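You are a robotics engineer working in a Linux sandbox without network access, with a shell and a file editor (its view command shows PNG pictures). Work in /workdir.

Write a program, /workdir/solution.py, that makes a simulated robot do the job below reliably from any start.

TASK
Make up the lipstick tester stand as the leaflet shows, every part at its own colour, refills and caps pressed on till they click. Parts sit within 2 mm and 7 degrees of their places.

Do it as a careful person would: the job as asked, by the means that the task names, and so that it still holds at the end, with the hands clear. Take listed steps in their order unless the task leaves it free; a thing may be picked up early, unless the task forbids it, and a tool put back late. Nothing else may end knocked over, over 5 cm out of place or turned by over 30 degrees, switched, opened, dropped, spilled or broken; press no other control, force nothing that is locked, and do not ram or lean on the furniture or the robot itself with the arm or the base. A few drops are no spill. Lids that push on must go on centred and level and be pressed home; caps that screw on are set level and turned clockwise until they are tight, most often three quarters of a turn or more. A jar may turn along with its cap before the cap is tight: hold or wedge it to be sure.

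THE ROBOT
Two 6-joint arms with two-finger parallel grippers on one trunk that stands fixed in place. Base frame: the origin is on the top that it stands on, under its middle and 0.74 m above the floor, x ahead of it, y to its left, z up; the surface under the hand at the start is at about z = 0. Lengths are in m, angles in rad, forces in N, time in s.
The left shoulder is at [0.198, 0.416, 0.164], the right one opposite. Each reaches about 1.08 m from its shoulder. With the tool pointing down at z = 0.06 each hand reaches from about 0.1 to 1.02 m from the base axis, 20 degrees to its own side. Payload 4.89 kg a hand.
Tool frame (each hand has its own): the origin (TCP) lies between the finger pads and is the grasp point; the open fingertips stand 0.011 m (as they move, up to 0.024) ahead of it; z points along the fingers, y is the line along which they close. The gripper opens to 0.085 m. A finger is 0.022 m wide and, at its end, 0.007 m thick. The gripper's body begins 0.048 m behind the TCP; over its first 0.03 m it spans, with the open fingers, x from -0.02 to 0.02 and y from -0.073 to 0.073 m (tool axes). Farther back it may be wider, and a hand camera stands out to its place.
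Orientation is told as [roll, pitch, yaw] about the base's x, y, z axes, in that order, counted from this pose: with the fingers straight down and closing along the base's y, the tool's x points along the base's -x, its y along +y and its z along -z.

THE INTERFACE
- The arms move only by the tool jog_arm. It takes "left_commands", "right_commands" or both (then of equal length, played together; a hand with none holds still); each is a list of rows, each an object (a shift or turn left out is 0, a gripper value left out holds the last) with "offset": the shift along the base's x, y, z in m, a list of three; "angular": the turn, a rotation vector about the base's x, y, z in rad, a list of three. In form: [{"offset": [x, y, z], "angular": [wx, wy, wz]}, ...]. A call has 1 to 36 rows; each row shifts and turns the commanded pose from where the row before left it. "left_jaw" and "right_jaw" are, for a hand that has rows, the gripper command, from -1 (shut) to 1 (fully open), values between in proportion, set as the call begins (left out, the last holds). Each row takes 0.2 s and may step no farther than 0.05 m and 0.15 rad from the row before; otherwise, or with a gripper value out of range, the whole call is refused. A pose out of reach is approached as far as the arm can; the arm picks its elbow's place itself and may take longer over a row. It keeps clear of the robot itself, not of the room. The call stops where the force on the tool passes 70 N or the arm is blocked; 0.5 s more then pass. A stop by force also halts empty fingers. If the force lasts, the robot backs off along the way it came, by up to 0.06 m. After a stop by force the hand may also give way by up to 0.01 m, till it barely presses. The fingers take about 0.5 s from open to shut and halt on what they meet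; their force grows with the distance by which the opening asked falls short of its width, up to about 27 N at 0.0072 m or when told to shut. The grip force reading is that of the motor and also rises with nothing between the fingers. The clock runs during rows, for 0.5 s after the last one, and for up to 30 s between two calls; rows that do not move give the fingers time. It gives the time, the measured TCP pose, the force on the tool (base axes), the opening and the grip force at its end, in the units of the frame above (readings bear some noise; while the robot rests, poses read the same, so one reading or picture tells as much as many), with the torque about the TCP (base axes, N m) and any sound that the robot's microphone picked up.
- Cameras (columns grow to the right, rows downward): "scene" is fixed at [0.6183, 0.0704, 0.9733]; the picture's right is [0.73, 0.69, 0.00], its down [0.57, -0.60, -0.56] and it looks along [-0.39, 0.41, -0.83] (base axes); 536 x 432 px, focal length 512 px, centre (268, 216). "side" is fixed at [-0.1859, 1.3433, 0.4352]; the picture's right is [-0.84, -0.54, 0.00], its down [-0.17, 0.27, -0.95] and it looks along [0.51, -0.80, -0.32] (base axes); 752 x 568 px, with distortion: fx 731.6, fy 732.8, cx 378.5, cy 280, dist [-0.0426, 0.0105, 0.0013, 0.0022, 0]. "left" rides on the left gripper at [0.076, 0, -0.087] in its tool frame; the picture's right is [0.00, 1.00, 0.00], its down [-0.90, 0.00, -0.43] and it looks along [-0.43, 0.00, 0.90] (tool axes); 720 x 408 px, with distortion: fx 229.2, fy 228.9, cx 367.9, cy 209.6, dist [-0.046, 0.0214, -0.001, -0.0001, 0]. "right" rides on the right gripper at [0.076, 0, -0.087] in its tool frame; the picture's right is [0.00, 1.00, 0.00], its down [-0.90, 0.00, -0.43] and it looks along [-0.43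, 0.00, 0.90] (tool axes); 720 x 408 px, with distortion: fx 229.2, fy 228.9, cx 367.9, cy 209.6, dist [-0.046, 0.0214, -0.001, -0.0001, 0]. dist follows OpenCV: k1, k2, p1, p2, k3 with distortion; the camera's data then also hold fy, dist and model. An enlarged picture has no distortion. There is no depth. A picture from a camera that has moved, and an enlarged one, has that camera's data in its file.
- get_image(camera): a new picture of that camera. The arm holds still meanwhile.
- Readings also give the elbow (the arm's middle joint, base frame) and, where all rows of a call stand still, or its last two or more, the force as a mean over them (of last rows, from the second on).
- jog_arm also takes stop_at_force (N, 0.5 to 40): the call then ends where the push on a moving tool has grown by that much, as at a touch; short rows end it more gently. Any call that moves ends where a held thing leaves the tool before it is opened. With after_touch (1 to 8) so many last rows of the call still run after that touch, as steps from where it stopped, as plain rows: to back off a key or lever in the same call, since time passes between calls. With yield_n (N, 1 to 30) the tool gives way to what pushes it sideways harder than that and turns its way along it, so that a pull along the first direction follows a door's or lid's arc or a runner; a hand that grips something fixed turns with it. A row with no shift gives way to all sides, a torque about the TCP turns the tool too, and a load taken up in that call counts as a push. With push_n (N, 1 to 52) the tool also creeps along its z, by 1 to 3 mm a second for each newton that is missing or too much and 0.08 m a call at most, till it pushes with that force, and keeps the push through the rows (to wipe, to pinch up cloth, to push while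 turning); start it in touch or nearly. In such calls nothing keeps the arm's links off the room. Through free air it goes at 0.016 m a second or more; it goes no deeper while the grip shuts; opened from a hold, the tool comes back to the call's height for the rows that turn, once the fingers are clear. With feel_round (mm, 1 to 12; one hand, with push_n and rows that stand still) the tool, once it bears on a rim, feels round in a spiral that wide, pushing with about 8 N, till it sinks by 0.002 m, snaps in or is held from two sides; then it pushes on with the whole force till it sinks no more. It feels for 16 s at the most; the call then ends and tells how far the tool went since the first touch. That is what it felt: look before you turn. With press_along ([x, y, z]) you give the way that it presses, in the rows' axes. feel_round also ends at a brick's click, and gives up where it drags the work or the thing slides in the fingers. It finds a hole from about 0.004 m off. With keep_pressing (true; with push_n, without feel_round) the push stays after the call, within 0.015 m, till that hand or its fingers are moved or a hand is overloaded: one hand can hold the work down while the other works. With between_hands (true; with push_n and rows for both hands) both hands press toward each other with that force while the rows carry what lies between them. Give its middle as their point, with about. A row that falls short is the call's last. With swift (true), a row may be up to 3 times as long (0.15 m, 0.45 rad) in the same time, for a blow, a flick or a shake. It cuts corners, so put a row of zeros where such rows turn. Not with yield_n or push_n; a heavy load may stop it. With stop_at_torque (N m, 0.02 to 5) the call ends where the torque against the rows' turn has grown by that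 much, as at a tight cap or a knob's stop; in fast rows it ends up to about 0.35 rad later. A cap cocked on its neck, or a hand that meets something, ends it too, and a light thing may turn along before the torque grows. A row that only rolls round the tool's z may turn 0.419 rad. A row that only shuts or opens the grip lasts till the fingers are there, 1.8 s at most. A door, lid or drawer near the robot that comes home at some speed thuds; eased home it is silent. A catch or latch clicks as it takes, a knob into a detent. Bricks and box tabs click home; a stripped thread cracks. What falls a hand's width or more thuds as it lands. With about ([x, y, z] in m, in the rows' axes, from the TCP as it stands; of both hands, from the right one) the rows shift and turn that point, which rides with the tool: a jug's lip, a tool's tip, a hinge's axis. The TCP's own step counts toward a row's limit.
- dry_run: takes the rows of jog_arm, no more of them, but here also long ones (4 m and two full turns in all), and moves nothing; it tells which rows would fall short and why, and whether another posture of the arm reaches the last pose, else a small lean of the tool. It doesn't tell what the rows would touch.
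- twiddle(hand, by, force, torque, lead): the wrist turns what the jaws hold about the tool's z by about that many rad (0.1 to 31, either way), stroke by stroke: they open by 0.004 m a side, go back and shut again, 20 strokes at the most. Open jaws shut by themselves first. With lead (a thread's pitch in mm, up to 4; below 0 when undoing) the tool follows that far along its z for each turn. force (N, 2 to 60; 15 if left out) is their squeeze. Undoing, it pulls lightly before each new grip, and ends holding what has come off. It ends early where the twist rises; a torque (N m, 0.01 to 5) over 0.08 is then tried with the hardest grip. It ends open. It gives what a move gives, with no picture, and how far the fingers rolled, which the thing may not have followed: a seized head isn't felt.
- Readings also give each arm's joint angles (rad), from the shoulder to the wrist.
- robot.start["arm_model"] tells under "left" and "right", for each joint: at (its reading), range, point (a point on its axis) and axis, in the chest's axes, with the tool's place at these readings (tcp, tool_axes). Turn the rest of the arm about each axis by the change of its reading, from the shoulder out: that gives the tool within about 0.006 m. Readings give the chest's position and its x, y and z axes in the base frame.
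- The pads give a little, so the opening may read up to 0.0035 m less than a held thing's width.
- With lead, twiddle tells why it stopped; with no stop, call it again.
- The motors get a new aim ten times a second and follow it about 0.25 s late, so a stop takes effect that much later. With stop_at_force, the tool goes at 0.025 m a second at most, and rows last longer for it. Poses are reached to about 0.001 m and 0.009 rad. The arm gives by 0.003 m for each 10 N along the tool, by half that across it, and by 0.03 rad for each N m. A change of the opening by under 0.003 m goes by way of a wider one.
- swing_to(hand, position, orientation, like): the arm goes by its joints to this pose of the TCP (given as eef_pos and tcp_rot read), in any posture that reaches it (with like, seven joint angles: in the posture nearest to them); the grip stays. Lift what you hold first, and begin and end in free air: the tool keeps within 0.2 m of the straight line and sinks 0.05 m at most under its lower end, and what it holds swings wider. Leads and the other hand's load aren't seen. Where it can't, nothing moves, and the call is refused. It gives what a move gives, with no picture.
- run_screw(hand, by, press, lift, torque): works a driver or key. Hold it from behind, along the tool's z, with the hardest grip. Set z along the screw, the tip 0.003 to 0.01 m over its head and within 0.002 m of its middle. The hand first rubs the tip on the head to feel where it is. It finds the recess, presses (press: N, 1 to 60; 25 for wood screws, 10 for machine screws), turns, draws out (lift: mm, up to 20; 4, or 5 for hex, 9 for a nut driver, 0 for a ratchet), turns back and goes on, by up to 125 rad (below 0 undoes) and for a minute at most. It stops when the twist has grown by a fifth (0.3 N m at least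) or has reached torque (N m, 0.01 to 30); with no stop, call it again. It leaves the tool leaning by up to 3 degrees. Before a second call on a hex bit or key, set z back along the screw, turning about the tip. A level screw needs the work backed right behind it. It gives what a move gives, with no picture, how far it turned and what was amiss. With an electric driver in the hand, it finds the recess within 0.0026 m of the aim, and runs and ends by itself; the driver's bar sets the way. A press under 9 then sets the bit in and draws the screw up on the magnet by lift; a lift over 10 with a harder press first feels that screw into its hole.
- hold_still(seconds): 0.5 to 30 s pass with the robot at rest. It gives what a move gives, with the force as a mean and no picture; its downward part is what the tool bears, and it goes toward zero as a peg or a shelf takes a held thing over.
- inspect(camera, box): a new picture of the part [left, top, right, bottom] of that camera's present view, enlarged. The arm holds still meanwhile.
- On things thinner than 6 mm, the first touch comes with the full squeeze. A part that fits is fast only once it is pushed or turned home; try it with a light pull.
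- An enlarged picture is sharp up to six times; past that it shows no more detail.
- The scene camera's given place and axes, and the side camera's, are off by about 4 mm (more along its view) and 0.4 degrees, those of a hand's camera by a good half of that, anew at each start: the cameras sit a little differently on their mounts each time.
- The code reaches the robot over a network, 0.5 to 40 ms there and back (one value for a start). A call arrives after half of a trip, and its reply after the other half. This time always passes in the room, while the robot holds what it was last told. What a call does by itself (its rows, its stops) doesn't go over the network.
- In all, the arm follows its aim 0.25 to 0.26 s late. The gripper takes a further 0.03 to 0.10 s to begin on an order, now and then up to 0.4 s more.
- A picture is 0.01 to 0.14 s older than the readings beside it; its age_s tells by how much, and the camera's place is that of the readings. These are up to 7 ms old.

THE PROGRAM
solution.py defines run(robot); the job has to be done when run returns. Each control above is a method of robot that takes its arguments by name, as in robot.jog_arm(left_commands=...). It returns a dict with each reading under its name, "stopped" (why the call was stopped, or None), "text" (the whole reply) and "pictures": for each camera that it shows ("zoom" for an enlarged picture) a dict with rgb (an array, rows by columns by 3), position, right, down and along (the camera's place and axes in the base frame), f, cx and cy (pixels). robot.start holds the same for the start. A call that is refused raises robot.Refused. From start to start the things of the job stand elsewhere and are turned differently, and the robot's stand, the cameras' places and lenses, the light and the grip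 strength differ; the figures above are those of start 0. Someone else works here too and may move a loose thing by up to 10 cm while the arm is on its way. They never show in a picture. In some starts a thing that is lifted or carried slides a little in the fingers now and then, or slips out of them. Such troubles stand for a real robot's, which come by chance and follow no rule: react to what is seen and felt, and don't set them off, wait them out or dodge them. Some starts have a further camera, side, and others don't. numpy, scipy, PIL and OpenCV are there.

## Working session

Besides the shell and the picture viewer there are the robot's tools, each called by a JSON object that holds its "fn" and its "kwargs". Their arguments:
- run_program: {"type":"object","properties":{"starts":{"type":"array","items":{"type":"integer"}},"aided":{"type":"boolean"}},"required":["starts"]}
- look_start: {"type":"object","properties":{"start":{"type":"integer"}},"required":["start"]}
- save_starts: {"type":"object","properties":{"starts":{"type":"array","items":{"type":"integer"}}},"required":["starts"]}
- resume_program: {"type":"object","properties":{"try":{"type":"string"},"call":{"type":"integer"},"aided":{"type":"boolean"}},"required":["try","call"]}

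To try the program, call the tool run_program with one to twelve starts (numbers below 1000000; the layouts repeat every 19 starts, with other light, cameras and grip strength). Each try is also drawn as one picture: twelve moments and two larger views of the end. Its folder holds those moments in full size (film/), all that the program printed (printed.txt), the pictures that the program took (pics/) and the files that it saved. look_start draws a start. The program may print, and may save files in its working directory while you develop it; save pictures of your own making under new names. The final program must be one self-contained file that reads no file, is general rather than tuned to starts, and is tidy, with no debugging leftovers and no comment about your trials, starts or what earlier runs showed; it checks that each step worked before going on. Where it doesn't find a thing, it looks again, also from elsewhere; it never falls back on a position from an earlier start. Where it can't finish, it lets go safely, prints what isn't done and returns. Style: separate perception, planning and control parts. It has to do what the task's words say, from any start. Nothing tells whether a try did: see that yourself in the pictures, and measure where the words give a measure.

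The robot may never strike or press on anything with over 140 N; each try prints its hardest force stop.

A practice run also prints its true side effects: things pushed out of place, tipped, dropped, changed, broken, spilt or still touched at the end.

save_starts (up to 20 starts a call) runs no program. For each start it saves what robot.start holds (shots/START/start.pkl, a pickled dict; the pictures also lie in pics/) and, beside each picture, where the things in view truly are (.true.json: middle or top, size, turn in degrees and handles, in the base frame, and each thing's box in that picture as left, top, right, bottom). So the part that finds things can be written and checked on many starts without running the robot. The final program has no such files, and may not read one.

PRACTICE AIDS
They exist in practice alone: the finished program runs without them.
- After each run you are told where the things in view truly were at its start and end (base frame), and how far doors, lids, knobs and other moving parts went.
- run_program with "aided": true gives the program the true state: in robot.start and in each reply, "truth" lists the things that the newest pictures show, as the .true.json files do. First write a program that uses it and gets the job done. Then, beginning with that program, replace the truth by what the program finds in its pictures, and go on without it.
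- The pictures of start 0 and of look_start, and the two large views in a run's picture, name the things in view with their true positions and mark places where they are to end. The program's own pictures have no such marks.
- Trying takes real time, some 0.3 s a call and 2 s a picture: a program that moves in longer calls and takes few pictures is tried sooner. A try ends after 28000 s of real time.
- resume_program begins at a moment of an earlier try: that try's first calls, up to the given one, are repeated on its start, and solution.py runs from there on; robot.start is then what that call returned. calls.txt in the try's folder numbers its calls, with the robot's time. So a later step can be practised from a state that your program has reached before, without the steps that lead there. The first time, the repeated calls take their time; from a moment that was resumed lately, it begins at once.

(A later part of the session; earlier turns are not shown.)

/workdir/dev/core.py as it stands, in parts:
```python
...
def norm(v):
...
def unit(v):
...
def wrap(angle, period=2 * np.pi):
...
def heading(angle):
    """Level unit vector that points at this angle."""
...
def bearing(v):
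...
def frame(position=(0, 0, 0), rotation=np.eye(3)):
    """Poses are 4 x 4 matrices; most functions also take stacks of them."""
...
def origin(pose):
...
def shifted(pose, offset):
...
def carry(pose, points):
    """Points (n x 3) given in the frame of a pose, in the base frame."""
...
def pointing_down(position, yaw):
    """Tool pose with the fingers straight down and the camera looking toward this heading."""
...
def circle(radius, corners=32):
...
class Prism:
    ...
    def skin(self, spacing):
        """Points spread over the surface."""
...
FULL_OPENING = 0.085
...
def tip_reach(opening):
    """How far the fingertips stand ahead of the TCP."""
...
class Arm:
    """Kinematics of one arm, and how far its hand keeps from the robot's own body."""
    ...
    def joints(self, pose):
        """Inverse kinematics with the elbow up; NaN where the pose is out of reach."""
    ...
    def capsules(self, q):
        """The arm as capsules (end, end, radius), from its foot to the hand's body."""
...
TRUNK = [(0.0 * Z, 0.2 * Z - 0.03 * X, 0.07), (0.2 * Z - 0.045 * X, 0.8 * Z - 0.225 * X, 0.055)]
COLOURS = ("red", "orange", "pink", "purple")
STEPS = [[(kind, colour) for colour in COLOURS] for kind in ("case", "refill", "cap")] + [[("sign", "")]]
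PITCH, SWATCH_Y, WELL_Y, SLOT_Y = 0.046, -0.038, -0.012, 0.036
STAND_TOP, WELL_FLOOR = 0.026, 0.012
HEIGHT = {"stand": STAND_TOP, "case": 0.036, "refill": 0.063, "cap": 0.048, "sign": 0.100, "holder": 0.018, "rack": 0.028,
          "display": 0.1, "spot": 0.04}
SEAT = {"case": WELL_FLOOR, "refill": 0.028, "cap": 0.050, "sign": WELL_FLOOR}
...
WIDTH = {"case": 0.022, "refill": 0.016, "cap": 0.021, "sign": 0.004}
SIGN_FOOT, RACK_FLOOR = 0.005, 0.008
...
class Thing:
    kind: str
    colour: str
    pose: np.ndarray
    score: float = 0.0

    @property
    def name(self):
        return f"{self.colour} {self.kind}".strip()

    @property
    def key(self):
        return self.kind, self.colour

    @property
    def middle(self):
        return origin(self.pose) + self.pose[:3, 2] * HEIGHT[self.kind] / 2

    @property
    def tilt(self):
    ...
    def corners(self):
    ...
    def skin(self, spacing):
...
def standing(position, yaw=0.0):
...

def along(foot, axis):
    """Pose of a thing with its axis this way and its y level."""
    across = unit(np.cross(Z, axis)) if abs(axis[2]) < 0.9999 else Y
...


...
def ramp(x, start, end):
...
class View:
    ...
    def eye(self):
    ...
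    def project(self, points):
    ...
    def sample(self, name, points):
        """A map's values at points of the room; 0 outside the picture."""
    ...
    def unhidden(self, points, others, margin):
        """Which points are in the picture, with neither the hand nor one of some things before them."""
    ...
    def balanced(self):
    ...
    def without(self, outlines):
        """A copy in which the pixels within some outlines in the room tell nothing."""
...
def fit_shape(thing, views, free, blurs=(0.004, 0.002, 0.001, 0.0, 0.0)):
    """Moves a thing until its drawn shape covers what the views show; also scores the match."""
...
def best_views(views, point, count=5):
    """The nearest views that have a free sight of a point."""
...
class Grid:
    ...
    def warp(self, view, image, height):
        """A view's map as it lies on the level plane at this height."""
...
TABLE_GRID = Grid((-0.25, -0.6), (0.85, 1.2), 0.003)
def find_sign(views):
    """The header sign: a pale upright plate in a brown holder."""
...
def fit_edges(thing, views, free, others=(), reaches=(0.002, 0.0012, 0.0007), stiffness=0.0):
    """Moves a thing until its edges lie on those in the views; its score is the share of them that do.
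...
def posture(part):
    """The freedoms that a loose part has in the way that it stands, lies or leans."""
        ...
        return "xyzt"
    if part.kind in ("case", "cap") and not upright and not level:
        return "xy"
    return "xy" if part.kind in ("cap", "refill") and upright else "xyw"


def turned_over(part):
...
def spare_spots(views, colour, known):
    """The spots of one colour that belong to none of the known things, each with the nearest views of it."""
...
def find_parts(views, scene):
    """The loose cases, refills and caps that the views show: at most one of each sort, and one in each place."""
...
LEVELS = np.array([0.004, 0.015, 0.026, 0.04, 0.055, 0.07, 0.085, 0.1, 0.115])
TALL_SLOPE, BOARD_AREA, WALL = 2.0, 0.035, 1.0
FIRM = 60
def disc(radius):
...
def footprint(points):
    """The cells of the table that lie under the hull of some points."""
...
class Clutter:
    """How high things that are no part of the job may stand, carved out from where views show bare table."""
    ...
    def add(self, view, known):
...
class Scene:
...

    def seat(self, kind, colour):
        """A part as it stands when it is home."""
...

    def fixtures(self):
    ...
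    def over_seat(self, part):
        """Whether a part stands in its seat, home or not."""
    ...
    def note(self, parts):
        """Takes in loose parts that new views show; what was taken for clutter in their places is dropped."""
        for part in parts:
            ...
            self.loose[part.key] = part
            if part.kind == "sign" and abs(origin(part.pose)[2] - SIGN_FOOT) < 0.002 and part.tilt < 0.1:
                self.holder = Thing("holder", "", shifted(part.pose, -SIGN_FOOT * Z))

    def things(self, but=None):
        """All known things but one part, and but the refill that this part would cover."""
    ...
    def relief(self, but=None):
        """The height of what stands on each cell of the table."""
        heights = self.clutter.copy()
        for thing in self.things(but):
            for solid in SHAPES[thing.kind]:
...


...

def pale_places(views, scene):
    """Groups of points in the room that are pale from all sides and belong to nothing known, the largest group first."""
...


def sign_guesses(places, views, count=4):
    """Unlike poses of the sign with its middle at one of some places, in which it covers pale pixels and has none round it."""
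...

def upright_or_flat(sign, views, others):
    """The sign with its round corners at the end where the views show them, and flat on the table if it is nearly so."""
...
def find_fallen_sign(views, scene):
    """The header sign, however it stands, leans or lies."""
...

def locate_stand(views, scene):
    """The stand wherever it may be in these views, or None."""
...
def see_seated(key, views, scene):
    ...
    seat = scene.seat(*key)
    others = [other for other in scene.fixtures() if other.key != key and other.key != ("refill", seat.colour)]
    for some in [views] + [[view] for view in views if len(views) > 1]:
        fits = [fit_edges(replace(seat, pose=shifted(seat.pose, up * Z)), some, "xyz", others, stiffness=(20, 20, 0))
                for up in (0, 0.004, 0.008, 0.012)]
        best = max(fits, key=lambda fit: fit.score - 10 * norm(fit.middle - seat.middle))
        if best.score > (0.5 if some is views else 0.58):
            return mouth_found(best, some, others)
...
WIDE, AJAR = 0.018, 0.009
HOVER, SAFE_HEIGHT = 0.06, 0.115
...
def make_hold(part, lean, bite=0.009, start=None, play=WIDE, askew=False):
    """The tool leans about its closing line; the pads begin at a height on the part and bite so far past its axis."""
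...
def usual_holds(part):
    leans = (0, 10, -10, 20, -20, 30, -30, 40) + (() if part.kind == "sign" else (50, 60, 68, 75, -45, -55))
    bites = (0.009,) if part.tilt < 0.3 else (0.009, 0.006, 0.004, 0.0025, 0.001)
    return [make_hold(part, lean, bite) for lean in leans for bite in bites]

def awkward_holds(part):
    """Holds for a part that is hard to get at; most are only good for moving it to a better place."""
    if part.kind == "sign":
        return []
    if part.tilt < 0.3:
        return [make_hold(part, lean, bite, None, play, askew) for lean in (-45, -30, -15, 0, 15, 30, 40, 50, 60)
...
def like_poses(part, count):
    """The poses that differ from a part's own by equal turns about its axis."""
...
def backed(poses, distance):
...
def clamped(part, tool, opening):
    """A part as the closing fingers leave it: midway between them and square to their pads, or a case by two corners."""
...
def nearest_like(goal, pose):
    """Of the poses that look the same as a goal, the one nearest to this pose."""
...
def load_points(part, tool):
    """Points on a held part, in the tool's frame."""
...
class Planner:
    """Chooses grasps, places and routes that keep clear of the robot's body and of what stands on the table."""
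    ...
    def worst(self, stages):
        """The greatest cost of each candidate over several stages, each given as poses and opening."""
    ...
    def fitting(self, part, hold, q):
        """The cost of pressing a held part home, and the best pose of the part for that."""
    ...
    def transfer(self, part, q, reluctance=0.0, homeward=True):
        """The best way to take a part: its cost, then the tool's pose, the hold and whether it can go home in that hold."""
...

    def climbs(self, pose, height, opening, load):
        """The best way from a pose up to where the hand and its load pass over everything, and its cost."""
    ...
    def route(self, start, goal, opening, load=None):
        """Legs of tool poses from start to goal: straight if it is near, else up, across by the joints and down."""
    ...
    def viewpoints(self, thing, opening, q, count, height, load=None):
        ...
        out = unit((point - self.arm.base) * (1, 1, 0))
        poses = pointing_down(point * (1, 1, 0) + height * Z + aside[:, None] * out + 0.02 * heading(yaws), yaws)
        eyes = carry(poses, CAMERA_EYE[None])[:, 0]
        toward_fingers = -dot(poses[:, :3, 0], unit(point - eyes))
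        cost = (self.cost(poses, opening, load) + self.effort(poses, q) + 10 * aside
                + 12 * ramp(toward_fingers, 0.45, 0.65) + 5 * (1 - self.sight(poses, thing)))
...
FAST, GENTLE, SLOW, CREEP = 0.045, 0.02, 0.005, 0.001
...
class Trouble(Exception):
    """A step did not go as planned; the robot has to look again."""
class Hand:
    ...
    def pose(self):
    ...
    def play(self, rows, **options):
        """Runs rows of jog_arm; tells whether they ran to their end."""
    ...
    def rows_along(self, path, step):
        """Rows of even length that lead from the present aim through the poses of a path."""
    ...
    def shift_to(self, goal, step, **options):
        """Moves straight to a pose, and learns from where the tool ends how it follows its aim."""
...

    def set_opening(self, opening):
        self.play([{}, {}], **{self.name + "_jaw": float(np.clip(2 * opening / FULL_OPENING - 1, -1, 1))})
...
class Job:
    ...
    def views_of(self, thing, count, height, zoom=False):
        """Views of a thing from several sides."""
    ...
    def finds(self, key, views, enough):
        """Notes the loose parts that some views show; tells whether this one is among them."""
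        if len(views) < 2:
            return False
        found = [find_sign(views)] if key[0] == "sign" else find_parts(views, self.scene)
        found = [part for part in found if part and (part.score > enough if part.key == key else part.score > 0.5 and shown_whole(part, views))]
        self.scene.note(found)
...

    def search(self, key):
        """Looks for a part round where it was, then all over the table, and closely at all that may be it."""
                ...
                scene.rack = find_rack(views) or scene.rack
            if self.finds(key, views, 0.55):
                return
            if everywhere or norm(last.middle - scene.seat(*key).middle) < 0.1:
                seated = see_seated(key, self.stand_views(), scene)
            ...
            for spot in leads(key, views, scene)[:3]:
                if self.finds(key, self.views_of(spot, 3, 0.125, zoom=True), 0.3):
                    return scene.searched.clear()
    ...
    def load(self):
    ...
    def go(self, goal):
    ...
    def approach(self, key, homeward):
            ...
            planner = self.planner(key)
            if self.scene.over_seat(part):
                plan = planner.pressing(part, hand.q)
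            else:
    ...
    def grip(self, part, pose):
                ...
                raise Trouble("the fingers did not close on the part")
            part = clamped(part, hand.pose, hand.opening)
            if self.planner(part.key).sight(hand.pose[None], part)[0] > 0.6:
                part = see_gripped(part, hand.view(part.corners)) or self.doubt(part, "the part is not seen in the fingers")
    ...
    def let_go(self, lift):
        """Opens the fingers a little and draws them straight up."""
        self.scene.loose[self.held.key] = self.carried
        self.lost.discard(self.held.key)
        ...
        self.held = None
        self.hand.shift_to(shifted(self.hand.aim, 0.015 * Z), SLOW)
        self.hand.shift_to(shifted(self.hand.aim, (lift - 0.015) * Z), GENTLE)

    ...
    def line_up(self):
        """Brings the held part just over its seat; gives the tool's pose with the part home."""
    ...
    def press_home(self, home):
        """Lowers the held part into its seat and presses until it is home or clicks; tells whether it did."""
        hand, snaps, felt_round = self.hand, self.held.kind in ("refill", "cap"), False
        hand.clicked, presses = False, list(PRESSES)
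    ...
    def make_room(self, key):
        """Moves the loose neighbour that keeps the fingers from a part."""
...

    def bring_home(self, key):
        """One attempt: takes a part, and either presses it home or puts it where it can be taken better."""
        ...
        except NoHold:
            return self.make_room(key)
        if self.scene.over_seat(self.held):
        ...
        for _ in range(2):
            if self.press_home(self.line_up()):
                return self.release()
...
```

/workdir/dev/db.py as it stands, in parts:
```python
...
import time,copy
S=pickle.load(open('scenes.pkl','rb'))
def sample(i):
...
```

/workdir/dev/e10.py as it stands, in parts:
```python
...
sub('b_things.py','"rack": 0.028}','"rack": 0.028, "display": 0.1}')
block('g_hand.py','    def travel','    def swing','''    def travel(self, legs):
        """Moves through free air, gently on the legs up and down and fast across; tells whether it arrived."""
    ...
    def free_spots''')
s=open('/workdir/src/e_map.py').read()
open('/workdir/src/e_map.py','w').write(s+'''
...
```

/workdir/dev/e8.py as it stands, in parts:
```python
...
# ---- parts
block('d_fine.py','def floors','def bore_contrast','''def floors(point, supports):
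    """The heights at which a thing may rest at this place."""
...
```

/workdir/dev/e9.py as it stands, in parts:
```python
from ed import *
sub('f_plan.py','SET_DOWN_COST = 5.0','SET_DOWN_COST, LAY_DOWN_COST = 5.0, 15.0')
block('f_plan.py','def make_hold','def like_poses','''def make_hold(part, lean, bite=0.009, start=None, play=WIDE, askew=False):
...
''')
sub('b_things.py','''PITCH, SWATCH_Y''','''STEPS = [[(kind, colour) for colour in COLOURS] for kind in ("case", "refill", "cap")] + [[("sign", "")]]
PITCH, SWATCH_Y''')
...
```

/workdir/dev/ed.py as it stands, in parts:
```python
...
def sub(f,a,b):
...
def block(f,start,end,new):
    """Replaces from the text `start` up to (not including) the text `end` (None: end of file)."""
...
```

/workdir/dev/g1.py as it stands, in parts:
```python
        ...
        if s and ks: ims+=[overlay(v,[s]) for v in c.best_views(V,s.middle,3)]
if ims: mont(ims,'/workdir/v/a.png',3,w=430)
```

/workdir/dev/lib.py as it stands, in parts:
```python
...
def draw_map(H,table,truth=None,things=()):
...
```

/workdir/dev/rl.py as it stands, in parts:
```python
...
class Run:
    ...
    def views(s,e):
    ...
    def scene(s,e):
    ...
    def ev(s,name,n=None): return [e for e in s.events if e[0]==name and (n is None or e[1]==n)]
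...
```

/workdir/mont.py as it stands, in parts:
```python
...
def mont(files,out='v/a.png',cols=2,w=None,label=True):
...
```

```bash
cd /workdir/dev; cat > g2.py <<'EOF'
from rl import *
R=Run('016_start28'); sc=R.scene(R.ev('see_loose',722)[0])
pts=np.array([(x,0,z) for x in np.linspace(-.06,.06,9) for z in np.linspace(.025,.09,6)])
def st(v,P):
    px=np.int32(v.project(P)); r,g,b=v.balanced()[px[:,1],px[:,0]].T; t=r+g+b+.1
    return '%.0f/%.3f/%.2f'%tuple(np.median(x) for x in (np.degrees(np.arctan2(b-g,r-g)),np.hypot(b-g,r-g)/t,t/3))
for good,evs in ((657,(657,730)),(978,(770,841,906))):
    s=c.find_fallen_sign(R.views(R.ev('find_sign',good)[0]),sc); P=c.carry(s.pose,pts)
    for n in evs:
        V=R.views(R.ev('find_sign',n)[0]); print(n,[ (st(v,P[m]),'c%.1f'%(c.unit(v.eye-s.middle)@s.pose[:3,1]),'p%.1f t%.1f'%(v.sample('pale',P[m]).mean(),v.sample('table',P[m]).mean())) for v in V if (m:=v.unhidden(P,(),0)).sum()>10])
        print('   ',[(g.mean(0).round(2).tolist(),len(g)) for g in c.pale_places(V,sc)])
print(st(V[0],np.array([[.2,.8,0],[.4,.7,0]])))
EOF
OMP_NUM_THREADS=1 python g2.py | tr -d "'"
```

```text
657 [(-60/0.057/0.82, c-0.2, p1.0 t0.0), (-60/0.054/0.75, c-0.7, p0.8 t0.0), (-62/0.034/1.44, c0.0, p1.0 t0.0), (-59/0.057/0.77, c-0.6, p0.9 t0.0)]
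    [([0.64, 0.92, 0.04], 250), ([0.29, 0.3, 0.05], 250), ([0.04, 0.16, 0.07], 250), ([0.01, 0.55, 0.06], 167)]
730 [(-59/0.055/0.93, c-0.1, p1.0 t0.0), (-60/0.058/0.69, c-0.6, p0.8 t0.0), (-64/0.038/1.25, c-0.0, p1.0 t0.0), (-59/0.054/0.79, c-0.7, p0.9 t0.0)]
    [([0.28, 0.3, 0.05], 250), ([0.02, 0.53, 0.06], 144), ([0.03, 0.13, 0.07], 142), ([0.67, 0.28, 0.08], 41)]
770 [(-59/0.057/0.88, c-0.3, p0.8 t0.0), (-39/0.019/0.50, c-0.1, p0.3 t0.1), (-51/0.034/0.61, c0.2, p0.6 t0.0), (-51/0.034/0.74, c0.3, p0.6 t0.0)]
    [([0.63, 0.89, 0.03], 250), ([-0.01, 0.54, 0.06], 250), ([0.28, 0.31, 0.05], 207), ([0.16, 0.71, 0.03], 123)]
841 [(-59/0.055/0.89, c-0.3, p1.0 t0.0), (-53/0.034/1.01, c0.2, p0.8 t0.0), (-61/0.054/0.95, c-0.1, p1.0 t0.0), (-64/0.033/1.32, c-0.0, p1.0 t0.0)]
    [([0.05, 0.73, 0.03], 250), ([0.64, 0.9, 0.03], 250), ([-0.01, 0.54, 0.06], 250), ([0.26, 0.3, 0.05], 250)]
906 [(-59/0.055/0.89, c-0.3, p1.0 t0.0), (-54/0.034/0.99, c0.2, p0.8 t0.0), (-60/0.053/0.97, c-0.1, p1.0 t0.0), (-65/0.032/1.45, c-0.0, p1.0 t0.0)]
    [([0.05, 0.73, 0.03], 250), ([0.64, 0.9, 0.03], 250), ([-0.01, 0.54, 0.06], 250), ([0.26, 0.3, 0.05], 250)]
-52/0.117/0.92
```

```bash
cd /workdir/dev; cat > /tmp/e.py <<'EOF'
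import sys; sys.path.insert(0,'/workdir/dev')
from ed import *
sub('b_things.py','''STEPS = [[(kind, colour) for colour in COLOURS] for kind in ("case", "refill", "cap")] + [[("sign", "")]]
''','''SIGN = ("sign", "")
STEPS = [[(kind, colour) for colour in COLOURS] for kind in ("case", "refill", "cap")] + [[SIGN]]
''')
sub('b_things.py','''def along(foot, axis):''','''def flat_sign(middle, yaw):
    """Pose of the sign as it lies on the table with its top toward this heading."""
    return standing(middle * (1, 1, 0), yaw) @ frame((-HEIGHT["sign"] / 2, 0, WIDTH["sign"] / 2), np.array([Y, Z, X]).T)


def along(foot, axis):''')
block('e_map.py','def pale_places','def sign_guesses','''def pale_places(views, scene, point):
    """Groups of places round a point that are pale from all sides and belong to nothing known, the nearest group first."""
    levels, heights, shares = np.array([0.003, 0.018, 0.033, 0.048, 0.063, 0.1]), scene.relief(SIGN), []
    searched = footprint(point + circle(0.24)) & (cv2.dilate(np.uint8(scene.table), disc(0.03)) > 0) & (scene.clutter < 0.03)
    for level in levels:
        sight = sum(TABLE_GRID.warp(v, v["open"], level) for v in views)
        share = np.float32(sum(TABLE_GRID.warp(v, v["pale"] * v["open"], level) for v in views) / np.maximum(sight, 2))
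        shares.append((cv2.dilate(share, disc(0.006)) * searched * (heights < level + 0.008))[::4, ::4])
    labels, count = ndimage.label(np.array(shares) > 0.55, np.ones((3, 3, 3)))
    depth, groups = ndimage.uniform_filter(np.array(shares), (1, 5, 5)), []
    for cells in (np.argwhere(labels == k + 1) for k in range(count)):
        best = cells[np.argsort(-depth[tuple(cells.T)])[:400]]
        groups += [np.array([TABLE_GRID.point(4 * row, 4 * column) + levels[k] * Z for k, row, column in best])] * (len(best) > 12)
    return sorted(groups, key=lambda places: norm(places - point).min())[:3]


''')
block('e_map.py','def upright_or_flat','def locate_stand','''def sign_as_it_rests(sign, views, others):
    """The sign with its round corners at the end where the views show them, and flat on the table if it is nearly so."""
    def square_foot(way):
        tips = carry(way.pose, np.array([(x, 0, 0.0015) for x in (-0.0685, 0.0685)]))
        return np.mean(np.concatenate([v.sample("pale", tips)[v.unhidden(tips, others, 0.001)] for v in views] + [[0.5]]))
    sign = max(sign, turned_over(sign), key=lambda way: square_foot(way) + 2 * way.pose[2, 2] ** 3)
    if abs(sign.corners[:, 2]).max() < 0.011:
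        return fit_edges(replace(sign, pose=flat_sign(sign.middle, bearing(sign.pose[:3, 2]))), views, "xyw", others)
    return fit_edges(sign, views, "xyzts", others)


def find_fallen_sign(views, scene, point):
    """The header sign somewhere round a point, however it stands, leans or lies."""
    others, fits = scene.things(SIGN), []
    plain = [view.without([scene.rack.corners] if scene.rack else []) for view in views]
    for places in pale_places(plain, scene, point):
        for guess in sign_guesses(places, plain):
            rough = fit_shape(guess, plain, "xyzts", (0.008, 0.008, 0.005, 0.004, 0.003, 0.002, 0.001))
            sign = sign_as_it_rests(fit_edges(rough, views, "xyzts", others, (0.008, 0.005, 0.003)), views, others)
            shown = sum(view.unhidden(sign.corners, (), 0).mean() > 0.7 for view in views)
            if shown > 1 and sign.corners[:, 2].min() > -0.004 and scene.table[footprint(sign.middle + circle(0.04, 8))].any():
                fits.append(replace(sign, score=0.7 * sign.score + 0.3 * rough.score))
    return max(fits, key=lambda sign: sign.score, default=None)


def leads(key, views, scene):
    """Places worth a close look for a missing part: spare spots of its colour, and new things on the bare table."""
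    known, last, clutter = scene.things(key), scene.loose.get(key), Clutter([])
    for view in views:
        clutter.add(view, known)
    bare = cv2.erode(np.uint8(scene.table & (scene.clutter == 0)), disc(0.006)) > 0
    covered = bare & (clutter.sight[0] > 1.5) & (clutter.bare[0] < 0.25 * clutter.sight[0])
    _, _, stats, middles = cv2.connectedComponentsWithStats(cv2.morphologyEx(np.uint8(covered), cv2.MORPH_OPEN, disc(0.003)))
    found = [(TABLE_GRID.point(*middle[::-1]), min(area / (600 if key == SIGN else 40), 1)) for middle, area in zip(middles[1:], stats[1:, 4])]
    for point, near in spare_spots(views, key[1], known) if key != SIGN else ():
        old = scene.clutter[footprint(point + circle(0.012, 8))].any()
        found.append((point * (1, 1, 0), 0.1 if old else 0.5 + 0.15 * len(near)))
    found = [(Thing(*key, flat_sign(point, 0.0)) if key == SIGN else Thing("spot", "", frame(point)), merit) for point, merit in found]
    if key == SIGN:
        signs = find_sign(views), last and find_fallen_sign(best_views(views, last.middle) or views, scene, last.middle)
        found += [(sign, 2.5 * sign.score) for sign in signs if sign]
    spots = []
    for spot, _ in sorted(found, key=lambda lead: (norm(lead[0].middle - last.middle) if last else 0) - lead[1]):
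        if all(norm(spot.middle - other.middle) > 0.03 for other in spots + scene.searched):
            spots.append(spot)
    return spots


''')
sub('e_map.py','''                self.holder = Thing("holder", "", shifted(part.pose, -SIGN_FOOT * Z))''','''                self.holder = Thing("holder", "", standing(origin(part.pose) * (1, 1, 0), bearing(part.pose[:3, 0])))''')
sub('e_map.py','''        """The height of what stands on each cell of the table."""
        heights = self.clutter.copy()
''','''        """The height of what stands on each cell of the table; beyond its left edge there is a drop."""
        heights = self.clutter.copy()
        beyond = heights[self.edge_row + 3:]
        beyond[beyond == 0] = -DROP
''')
sub('e_map.py','''    def seat(self, kind, colour):''','''    @property
    def edge_row(self):
        """The row of cells along the table's left edge."""
        return np.flatnonzero(self.table.sum(1) > 50).max()

    def seat(self, kind, colour):''')
sub('e_map.py','TALL_SLOPE, BOARD_AREA, WALL = 2.0, 0.035, 1.0','TALL_SLOPE, BOARD_AREA, WALL, DROP = 2.0, 0.035, 1.0, 0.2')
sub('d_fine.py','''    if part.kind in ("case", "cap") and not upright and not level:
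        return "xy"
''','''    if part.kind == "sign" and not upright:
        return ""
    if part.kind in ("case", "cap") and not upright and not level:
        return "xy"
''')
sub('e_map.py','''    others = [other for other in scene.fixtures() if other.key != key and other.key != ("refill", seat.colour)]
    for some in [views] + [[view] for view in views if len(views) > 1]:''','''    others = [other for other in scene.fixtures() if other.key != key and other.key != ("refill", seat.colour)]
    alone = [[view] for view in views if key != SIGN or abs(unit(view.eye - seat.middle) @ seat.pose[:3, 1]) > 0.15]
    for some in [views] * (len(views) > 1) + alone:''')
sub('e_map.py','''        if best.score > (0.5 if some is views else 0.58):''','''        if best.score > (0.5 if len(some) == len(views) else 0.58):''')

# planning
sub('f_plan.py','''    bites = (0.009,) if part.tilt < 0.3 else''','''    bites = (0.009,) if part.tilt < 0.3 or part.kind == "sign" else''')
sub('f_plan.py','''    if part.kind == "sign":
        return []
    if part.tilt < 0.3:''','''    if part.kind == "sign":
        return corner_holds(part) + corner_holds(part, AJAR) + corner_holds(part, AJAR, 0.01)
    if part.tilt < 0.3:''')
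sub('f_plan.py','''def awkward_holds(part):''','''def corner_holds(sign, play=WIDE, higher=0.0):
    """Holds all along the sign's top edge and round its upper corners."""
    return [replace(hold, pose=shifted(hold.pose, aside * X + higher * Z), doubt=hold.doubt + 20 * abs(aside) + 200 * higher, fits=True)
            for hold in (make_hold(sign, lean, play=play) for lean in range(-60, 91, 15))
            for aside in (-0.052, -0.03, 0, 0.03, 0.052) if aside * hold.lean > 0 or abs(hold.lean) <= 30]


def awkward_holds(part):''')
sub('f_plan.py','''    def climbs(self''','''    def overhang_cost(self, sign, poses, q):
        """The cost of taking the sign home from each of these poses, in which it lies out over the table's edge."""
        cost = np.full(len(poses), np.inf)
        for hold in corner_holds(sign):
            tools = (poses[:, None] @ like_poses(replace(sign, pose=np.eye(4)), 2) @ hold.pose).reshape(-1, 4, 4)
            taking = self.worst([(backed(tools, far), hold.opening) for far in (0, -0.005, HOVER)]).reshape(-1, 2).min(1)
            if np.isfinite(taking).any():
                cost = np.minimum(cost, taking + hold.doubt + self.fitting(sign, hold.pose, q)[0])
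        return cost

    def slide_path(self, sign, q):
        """Poses in which a fallen sign slides past everything to the table's left edge, where the fingers can take it; or None."""
        yaws = np.radians(np.arange(0, 360, 15))
        rows, columns = np.mgrid[self.scene.edge_row - 6:0:-4, :TABLE_GRID.shape[1]:4]
        places = np.stack([columns, rows, 0 * rows], -1) * TABLE_GRID.cell + np.r_[TABLE_GRID.low, 0]
        reach = norm((places - self.arm.base)[..., :2])
        toll = 1 + 50 * (ramp(reach, 0.23, 0.19) + ramp(reach, 0.66, 0.72) + ramp(places[..., 0] - self.bounds[0, 0], 0.12, 0.06))
        toll += 2 * (cv2.dilate(self.heights, disc(0.11)) > 0.09)[rows, columns]
        offsets, taken = np.stack(np.meshgrid(*[np.arange(-32, 33) * TABLE_GRID.cell] * 2, [0]), -1)[:, :, 0], np.float32(self.grown[2] > 0)
        covers = [np.float32((abs(offsets @ heading(yaw)) < 0.05) & (abs(offsets @ heading(yaw + np.pi / 2)) < 0.07)) for yaw in yaws]
        toll = toll + 3 * np.sqrt([abs(cv2.filter2D(taken, -1, cover)[rows, columns]) for cover in covers])
        first = (np.argmin(abs(wrap(yaws - bearing(sign.pose[:3, 2])))), *np.unravel_index(np.argmin(norm(places - sign.middle)), reach.shape))
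        total = np.full(toll.shape, np.inf)
        total[first] = 0
        for _ in range(120):
            total = np.minimum(total, ndimage.minimum_filter(total, 3, mode=("wrap", "nearest", "nearest")) + toll)
        ends = np.argwhere(np.isfinite(total[:, 0]) & (abs(places[0, :, 0] - self.arm.base[0] - 0.36) < 0.14) & (np.arange(reach.shape[1]) % 2 == 0))
        cost = 0.03 * total[:, 0][tuple(ends.T)] + self.overhang_cost(sign, flat_sign(places[0, ends[:, 1]], yaws[ends[:, 0]]), q)
        if not np.isfinite(cost).any():
            return None
        nodes, steps = [np.insert(ends[cost.argmin()], 1, 0)], np.array(list(itertools.product((-1, 0, 1), repeat=3)))
        while total[tuple(nodes[-1])] > 0:
            near = np.c_[(nodes[-1][0] + steps[:, 0]) % len(yaws), np.clip(nodes[-1][1:] + steps[:, 1:], 0, np.array(reach.shape) - 1)]
            nodes.append(near[np.argmin(total[tuple(near.T)] + 0.1 * norm(steps))])
        return np.array([flat_sign(sign.middle, bearing(sign.pose[:3, 2]))] + [flat_sign(places[r, c], yaws[k]) for k, r, c in nodes[-2::-1]])

    def dragging(self, sign, path):
        """Tool poses that press on the sign with the open fingertips and take it as far along a path as they can."""
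        best, edge = (np.inf, []), TABLE_GRID.point(self.scene.edge_row, 0)[1]
        for x, z, yaw in ((0, 0.05, 0), (0, 0.014, 0), (0, 0.086, 0), (0.056, 0.05, np.pi / 2), (-0.056, 0.05, np.pi / 2)):
            for spin in (yaw, yaw + np.pi):
                press = np.linalg.inv(flat_sign(0 * X, 0.0)) @ pointing_down((z - 0.05, x, WIDTH["sign"] + tip_reach(FULL_OPENING)), spin)
                tools, tips = path @ press, np.array([(0, y, tip_reach(FULL_OPENING)) for y in (-0.046, 0.046)])
                levels = carry(replace(sign, pose=nearest_like(sign, path[0])).pose @ press, tips)[:, 2]
                high = np.maximum(levels.max() - WIDTH["sign"], 0) * (norm(origin(path) - origin(path[0])) < 0.06)
                cost = self.cost(shifted(tools, high[:, None] * Z + 0.002 * Z), FULL_OPENING)
                jumps = np.r_[0, abs(np.diff(self.arm.joints(tools), axis=0)).max(1)]
                count = np.logical_and.accumulate(np.isfinite(cost) & (jumps < 1) & (carry(tools, tips)[..., 1].min(1) < edge - 0.012)).sum()
                if count > 1:
                    worth = cost[:count].max() + len(path) - count + 300 * np.ptp(levels) + 0.5 * (z != 0.05 or x != 0)
                    best = min(best, (worth, shifted(tools[:count], high[0] * Z)), key=lambda b: b[0])
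        return best[1]

    def climbs(self''')
sub('f_plan.py','''        poses = pointing_down(point * (1, 1, 0) + height * Z + aside[:, None] * out + 0.02 * heading(yaws), yaws)
''','''        poses = pointing_down(point * (1, 1, 0) + height * Z + aside[:, None] * out + 0.02 * heading(yaws), yaws)
        if thing.kind == "sign":
            poses, aside = np.concatenate([poses @ frame(side * Y) for side in (0.11, -0.11)]), np.tile(aside, 2)
''')

# control
sub('g_hand.py','''    def set_opening(self''','''    def drag(self, path):
        """Leads the tool through some poses while it presses down on what lies under it."""
        self.play([{}] * 3 + self.rows_along(path, 2 * SLOW), push_n=14)
        self.aim = self.pose

    def set_opening(self''')
sub('h_job.py','''        if len(views) < 2:
            return False
        found = [find_sign(views)] if key[0] == "sign" else find_parts(views, self.scene)
''','''        if len(views) < 2:
            return False
        found = find_parts(views, self.scene)
''')
sub('h_job.py','''    def search(self, key):''','''    def finds_at(self, key, spot):
        """Looks closely at a place; tells whether this part is there."""
        if key != SIGN:
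            return self.finds(key, self.views_of(spot, 3, 0.125, zoom=True), 0.3)
        views = self.views_of(spot, 4, 0.17, zoom=spot.score > 0.5)
        sign = len(views) > 1 and find_fallen_sign(views, self.scene, spot.middle)
        if sign and sign.score > 0.55:
            self.scene.note([sign])
        return self.scene.loose.get(SIGN) is sign is not None

    def search(self, key):''')
sub('h_job.py','''            if self.finds(key, views, 0.55):
                return
            if everywhere or norm(last.middle - scene.seat(*key).middle) < 0.1:''','''            if self.finds(key, views, 0.55):
                return
            if key != SIGN and (everywhere or norm(last.middle - scene.seat(*key).middle) < 0.1):''')
sub('h_job.py','''                if self.finds(key, self.views_of(spot, 3, 0.125, zoom=True), 0.3):''','''                if self.finds_at(key, spot):''')
sub('h_job.py','''            if self.scene.over_seat(part):
                self.go(backed(pose, HOVER))''','''            if self.scene.over_seat(part) or not posture(part):
                self.go(backed(pose, HOVER))''')
sub('h_job.py','''            part = clamped(part, hand.pose, hand.opening)
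            if self.planner(part.key).sight(hand.pose[None], part)[0] > 0.6:''','''            in_sight = posture(part) and self.planner(part.key).sight(hand.pose[None], part)[0] > 0.6
            part = clamped(part, hand.pose, hand.opening)
            if in_sight:''')
sub('h_job.py','''        """Opens the fingers a little and draws them straight up."""
''','''        """Opens the fingers a little and draws them straight up, or straight back if one is under the part."""
''')
sub('h_job.py','''        self.hand.shift_to(shifted(self.hand.aim, 0.015 * Z), SLOW)
        self.hand.shift_to(shifted(self.hand.aim, (lift - 0.015) * Z), GENTLE)''','''        way = Z if abs(self.hand.aim[2, 1]) < 0.5 else -self.hand.aim[:3, 2]
        self.hand.shift_to(shifted(self.hand.aim, 0.015 * way), SLOW)
        self.hand.shift_to(shifted(self.hand.aim, (lift - 0.015) * way), GENTLE)''')
sub('h_job.py','''self.held.kind in ("refill", "cap"), False''','''self.held.kind in ("refill", "cap"), self.held.kind == "sign"''')
sub('h_job.py','''            if self.press_home(self.line_up()):''','''            if self.press_home(self.line_up()) or key == SIGN:''')
sub('h_job.py','''            return self.make_room(key)''','''            return self.slide_sign() if key == SIGN else self.make_room(key)''')
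sub('h_job.py','''    def bring_home(self, key):''','''    def slide_sign(self):
        """Slides the fallen sign toward the table's edge; the last stretch comes only after a fresh look."""
        hand, sign, planner = self.hand, self.scene.loose[SIGN], self.planner(SIGN)
        path = planner.slide_path(sign, hand.q)
        tools = [] if path is None else planner.dragging(sign, path if len(path) < 11 else path[:-5])
        if len(tools) < 2:
            raise Trouble("there is no way to take the sign")
        self.moves[SIGN] += 1
        hand.set_opening(FULL_OPENING)
        self.go(shifted(tools[0], 0.04 * Z))
        hand.shift_to(shifted(tools[0], -0.008 * Z), SLOW, stop_at_force=3)
        hand.drag(shifted(tools[1:], (origin(hand.aim) - origin(tools[0]))[2] * Z))
        hand.shift_to(shifted(hand.aim, 0.04 * Z), GENTLE)
        self.scene.loose[SIGN] = replace(sign, pose=path[len(tools) - 1])

    def bring_home(self, key):''')
EOF
python /tmp/e.py; sh ../build.sh; grep -n "def nearest_like" -A6 ../src/f_plan.py | head -3
cat > g3.py <<'EOF'
# sign drop benchmark for the planner
from lib import *
from core import *
import time
S=pickle.load(open('scenes.pkl','rb')); ims=[]
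for i in eval(sys.argv[1]):
    rng=np.random.default_rng(i); s=i%19; sc0,start,_=S[s]; sc0.searched=[]; sc=replace(sc0,loose={SIGN:sc0.loose[SIGN]},seated={k for st in STEPS[:3] for k in st}); arm,rarm=Arm('left',start),Arm('right',start)
    others=TRUNK+rarm.capsules(np.array([0.5,0,1.05,2.62,np.pi/2,0.6])); p=sc.loose[SIGN]; H=sc.relief(SIGN); q=arm.joints(pointing_down(np.array([.36,.42,.24]),0.))
    while 1:
        a,b=(p.middle-arm.base)[:2],(sc.seat(*SIGN).middle-arm.base)[:2]; t=np.clip(rng.uniform(-.15,1.15),0,1)
        m=arm.base*(1,1,0)+max(.2,(1-t)*norm(a)+t*norm(b))*heading((1-t)*bearing(a)+t*bearing(b))+np.r_[rng.normal(0,.07,2),0]
        n=replace(p,pose=flat_sign(m,rng.uniform(0,6.283))); f=footprint(n.corners)
        if not (H[f]>0).any() and sc.table[f].all() and norm((n.skin(.01)-arm.base)[:,:2]).min()>.093: break
    o=[]; t0=time.time(); im=draw_map(np.maximum(H,0),sc.table); raw=np.zeros(TABLE_GRID.shape+(3,),np.uint8)
    for rep in range(7):
        sc.loose[SIGN]=n; P=Planner(arm,others,sc,SIGN); c,b=P.transfer(n,q)
        if b:
            r1=Planner(arm,others,sc).route(pointing_down(np.array([.36,.42,.24]),0.),backed(b[0],HOVER),b[1].opening); g=P.fitting(n,b[1].pose,q)[1]
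            r2=P.route(shifted(b[0],.012*Z),shifted(g@b[1].pose,(SAFE_HEIGHT-SEAT['sign'])*Z),.004,load_points(n,b[0]))
            o.append('c%.1f lean %d hd %.0f x%.2f q5 %.0f%s%s'%(c,b[1].lean,np.degrees(bearing(b[0][:3,2])),b[0][0,3],np.degrees(arm.joints(b[0])[4]),'' if r1 else ' R1','' if r2 else ' R2')); break
        path=P.slide_path(n,q)
        if path is None: o.append('NOPATH'); break
        tools=P.dragging(n,path if len(path)<11 else path[:-5]); hit=max((H[footprint(replace(n,pose=x).corners)]>0).sum() for x in path); o.append('%d/%d%s'%(len(tools),len(path),' hit%d'%hit if hit else ''))
        for x in path[::3]: cv2.polylines(raw,[cv2.convexHull(np.int32(TABLE_GRID.cells(replace(n,pose=x).corners)))],True,(255,255,255) if rep else (0,255,0),1)
        if len(tools)<2: o.append('NODRAG'); break
        if not Planner(arm,others,sc).route(pointing_down(np.array([.36,.42,.24]),0.),shifted(tools[0],.04*Z),.085): o.append('R0')
        n=replace(n,pose=flat_sign(replace(n,pose=path[len(tools)-1]).middle+np.r_[rng.normal(0,.002,2),0],bearing(path[len(tools)-1][:3,2])+rng.normal(0,.03)))
    ims.append(np.maximum(im,cv2.rotate(raw,cv2.ROTATE_90_COUNTERCLOCKWISE)[:,::-1])[:,:400]); print(i,'%.0fs'%(time.time()-t0),' '.join(o),flush=True)
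mont(ims,'/workdir/v/a.png',4,w=320)
EOF
OMP_NUM_THREADS=1 python g3.py 'range(8)'
```

```text
136:def nearest_like(goal, pose):
137-    """Of the poses that look the same as a goal, the one nearest to this pose."""
138-    spin = bearing((axes(goal.pose).T @ axes(pose))[:, 1]) - np.pi / 2
0 6s 30/35 6/6 c3.7 lean -15 hd -46 x0.37 q5 45
1 9s 32/42 R0 0/11 NODRAG
2 5s 24/29 6/6 c3.7 lean -15 hd -46 x0.32 q5 50
3 5s 39/44 6/6 c4.1 lean -15 hd -29 x0.39 q5 31
4 5s 39/44 hit10 6/6 c4.0 lean -15 hd -29 x0.27 q5 40
5 8s 39/44 6/6 c3.9 lean -15 hd -45 x0.34 q5 50
6 5s 38/43 6/6 c5.8 lean -15 hd -31 x0.41 q5 31
7 7s 11/48 33/38 6/6 c4.0 lean -15 hd -29 x0.39 q5 30
```

```bash
cd /workdir; ls; wc -l src/*; cat build.sh; ls dev; ls tries 2>/dev/null | tail -30
```

```text
build.sh
col1.py
col2.py
col3.py
col4.py
dev
e1.py
e2.py
exp_head.py
geo1.py
geo2.py
hm.py
hm2.py
kin0.py
kin_core.py
mont.py
obs.pkl
pics
runs
shots
solution.py
src
start0
t1.py
v
   277 src/a_base.py
   105 src/b_things.py
   350 src/c_see.py
   305 src/d_fine.py
   319 src/e_map.py
   438 src/f_plan.py
   116 src/g_hand.py
   445 src/h_job.py
  2355 total
cd /workdir; cat src/*.py > dev/core.py
if [ "$1" = rec ]; then cat dev/core.py dev/rec.py $2 > solution.py; fi
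if [ "$1" = final ]; then cp dev/core.py solution.py; fi
a.txt
b.txt
c1.py
c2.py
c3.py
c4.py
chaos.py
col.pkl
core.py
db.py
e1.py
e10.py
e2.py
e3.py
e4.py
e5.py
e6.py
e7.py
e8.py
e9.py
ed.py
ev.sh
f1.py
f2.py
f3.py
g1.py
g2.py
g3.py
h0.py
h1.py
h2.py
h3.py
held.pkl
lg.sh
lib.py
m1.py
m2.py
m3.py
mkscenes.py
mkstate.py
o1.txt
o2.txt
p1.py
pk.py
pl1.py
pl2.py
rec.py
resume.py
rl.py
s1.py
s2.py
s3.py
s4.py
s5.py
scenes.pkl
sh.py
sl.py
state.pkl
survey_run.py
t0.py
t1.py
t_kin.py
tr.py
v1.py
x0.py
x1.py
```

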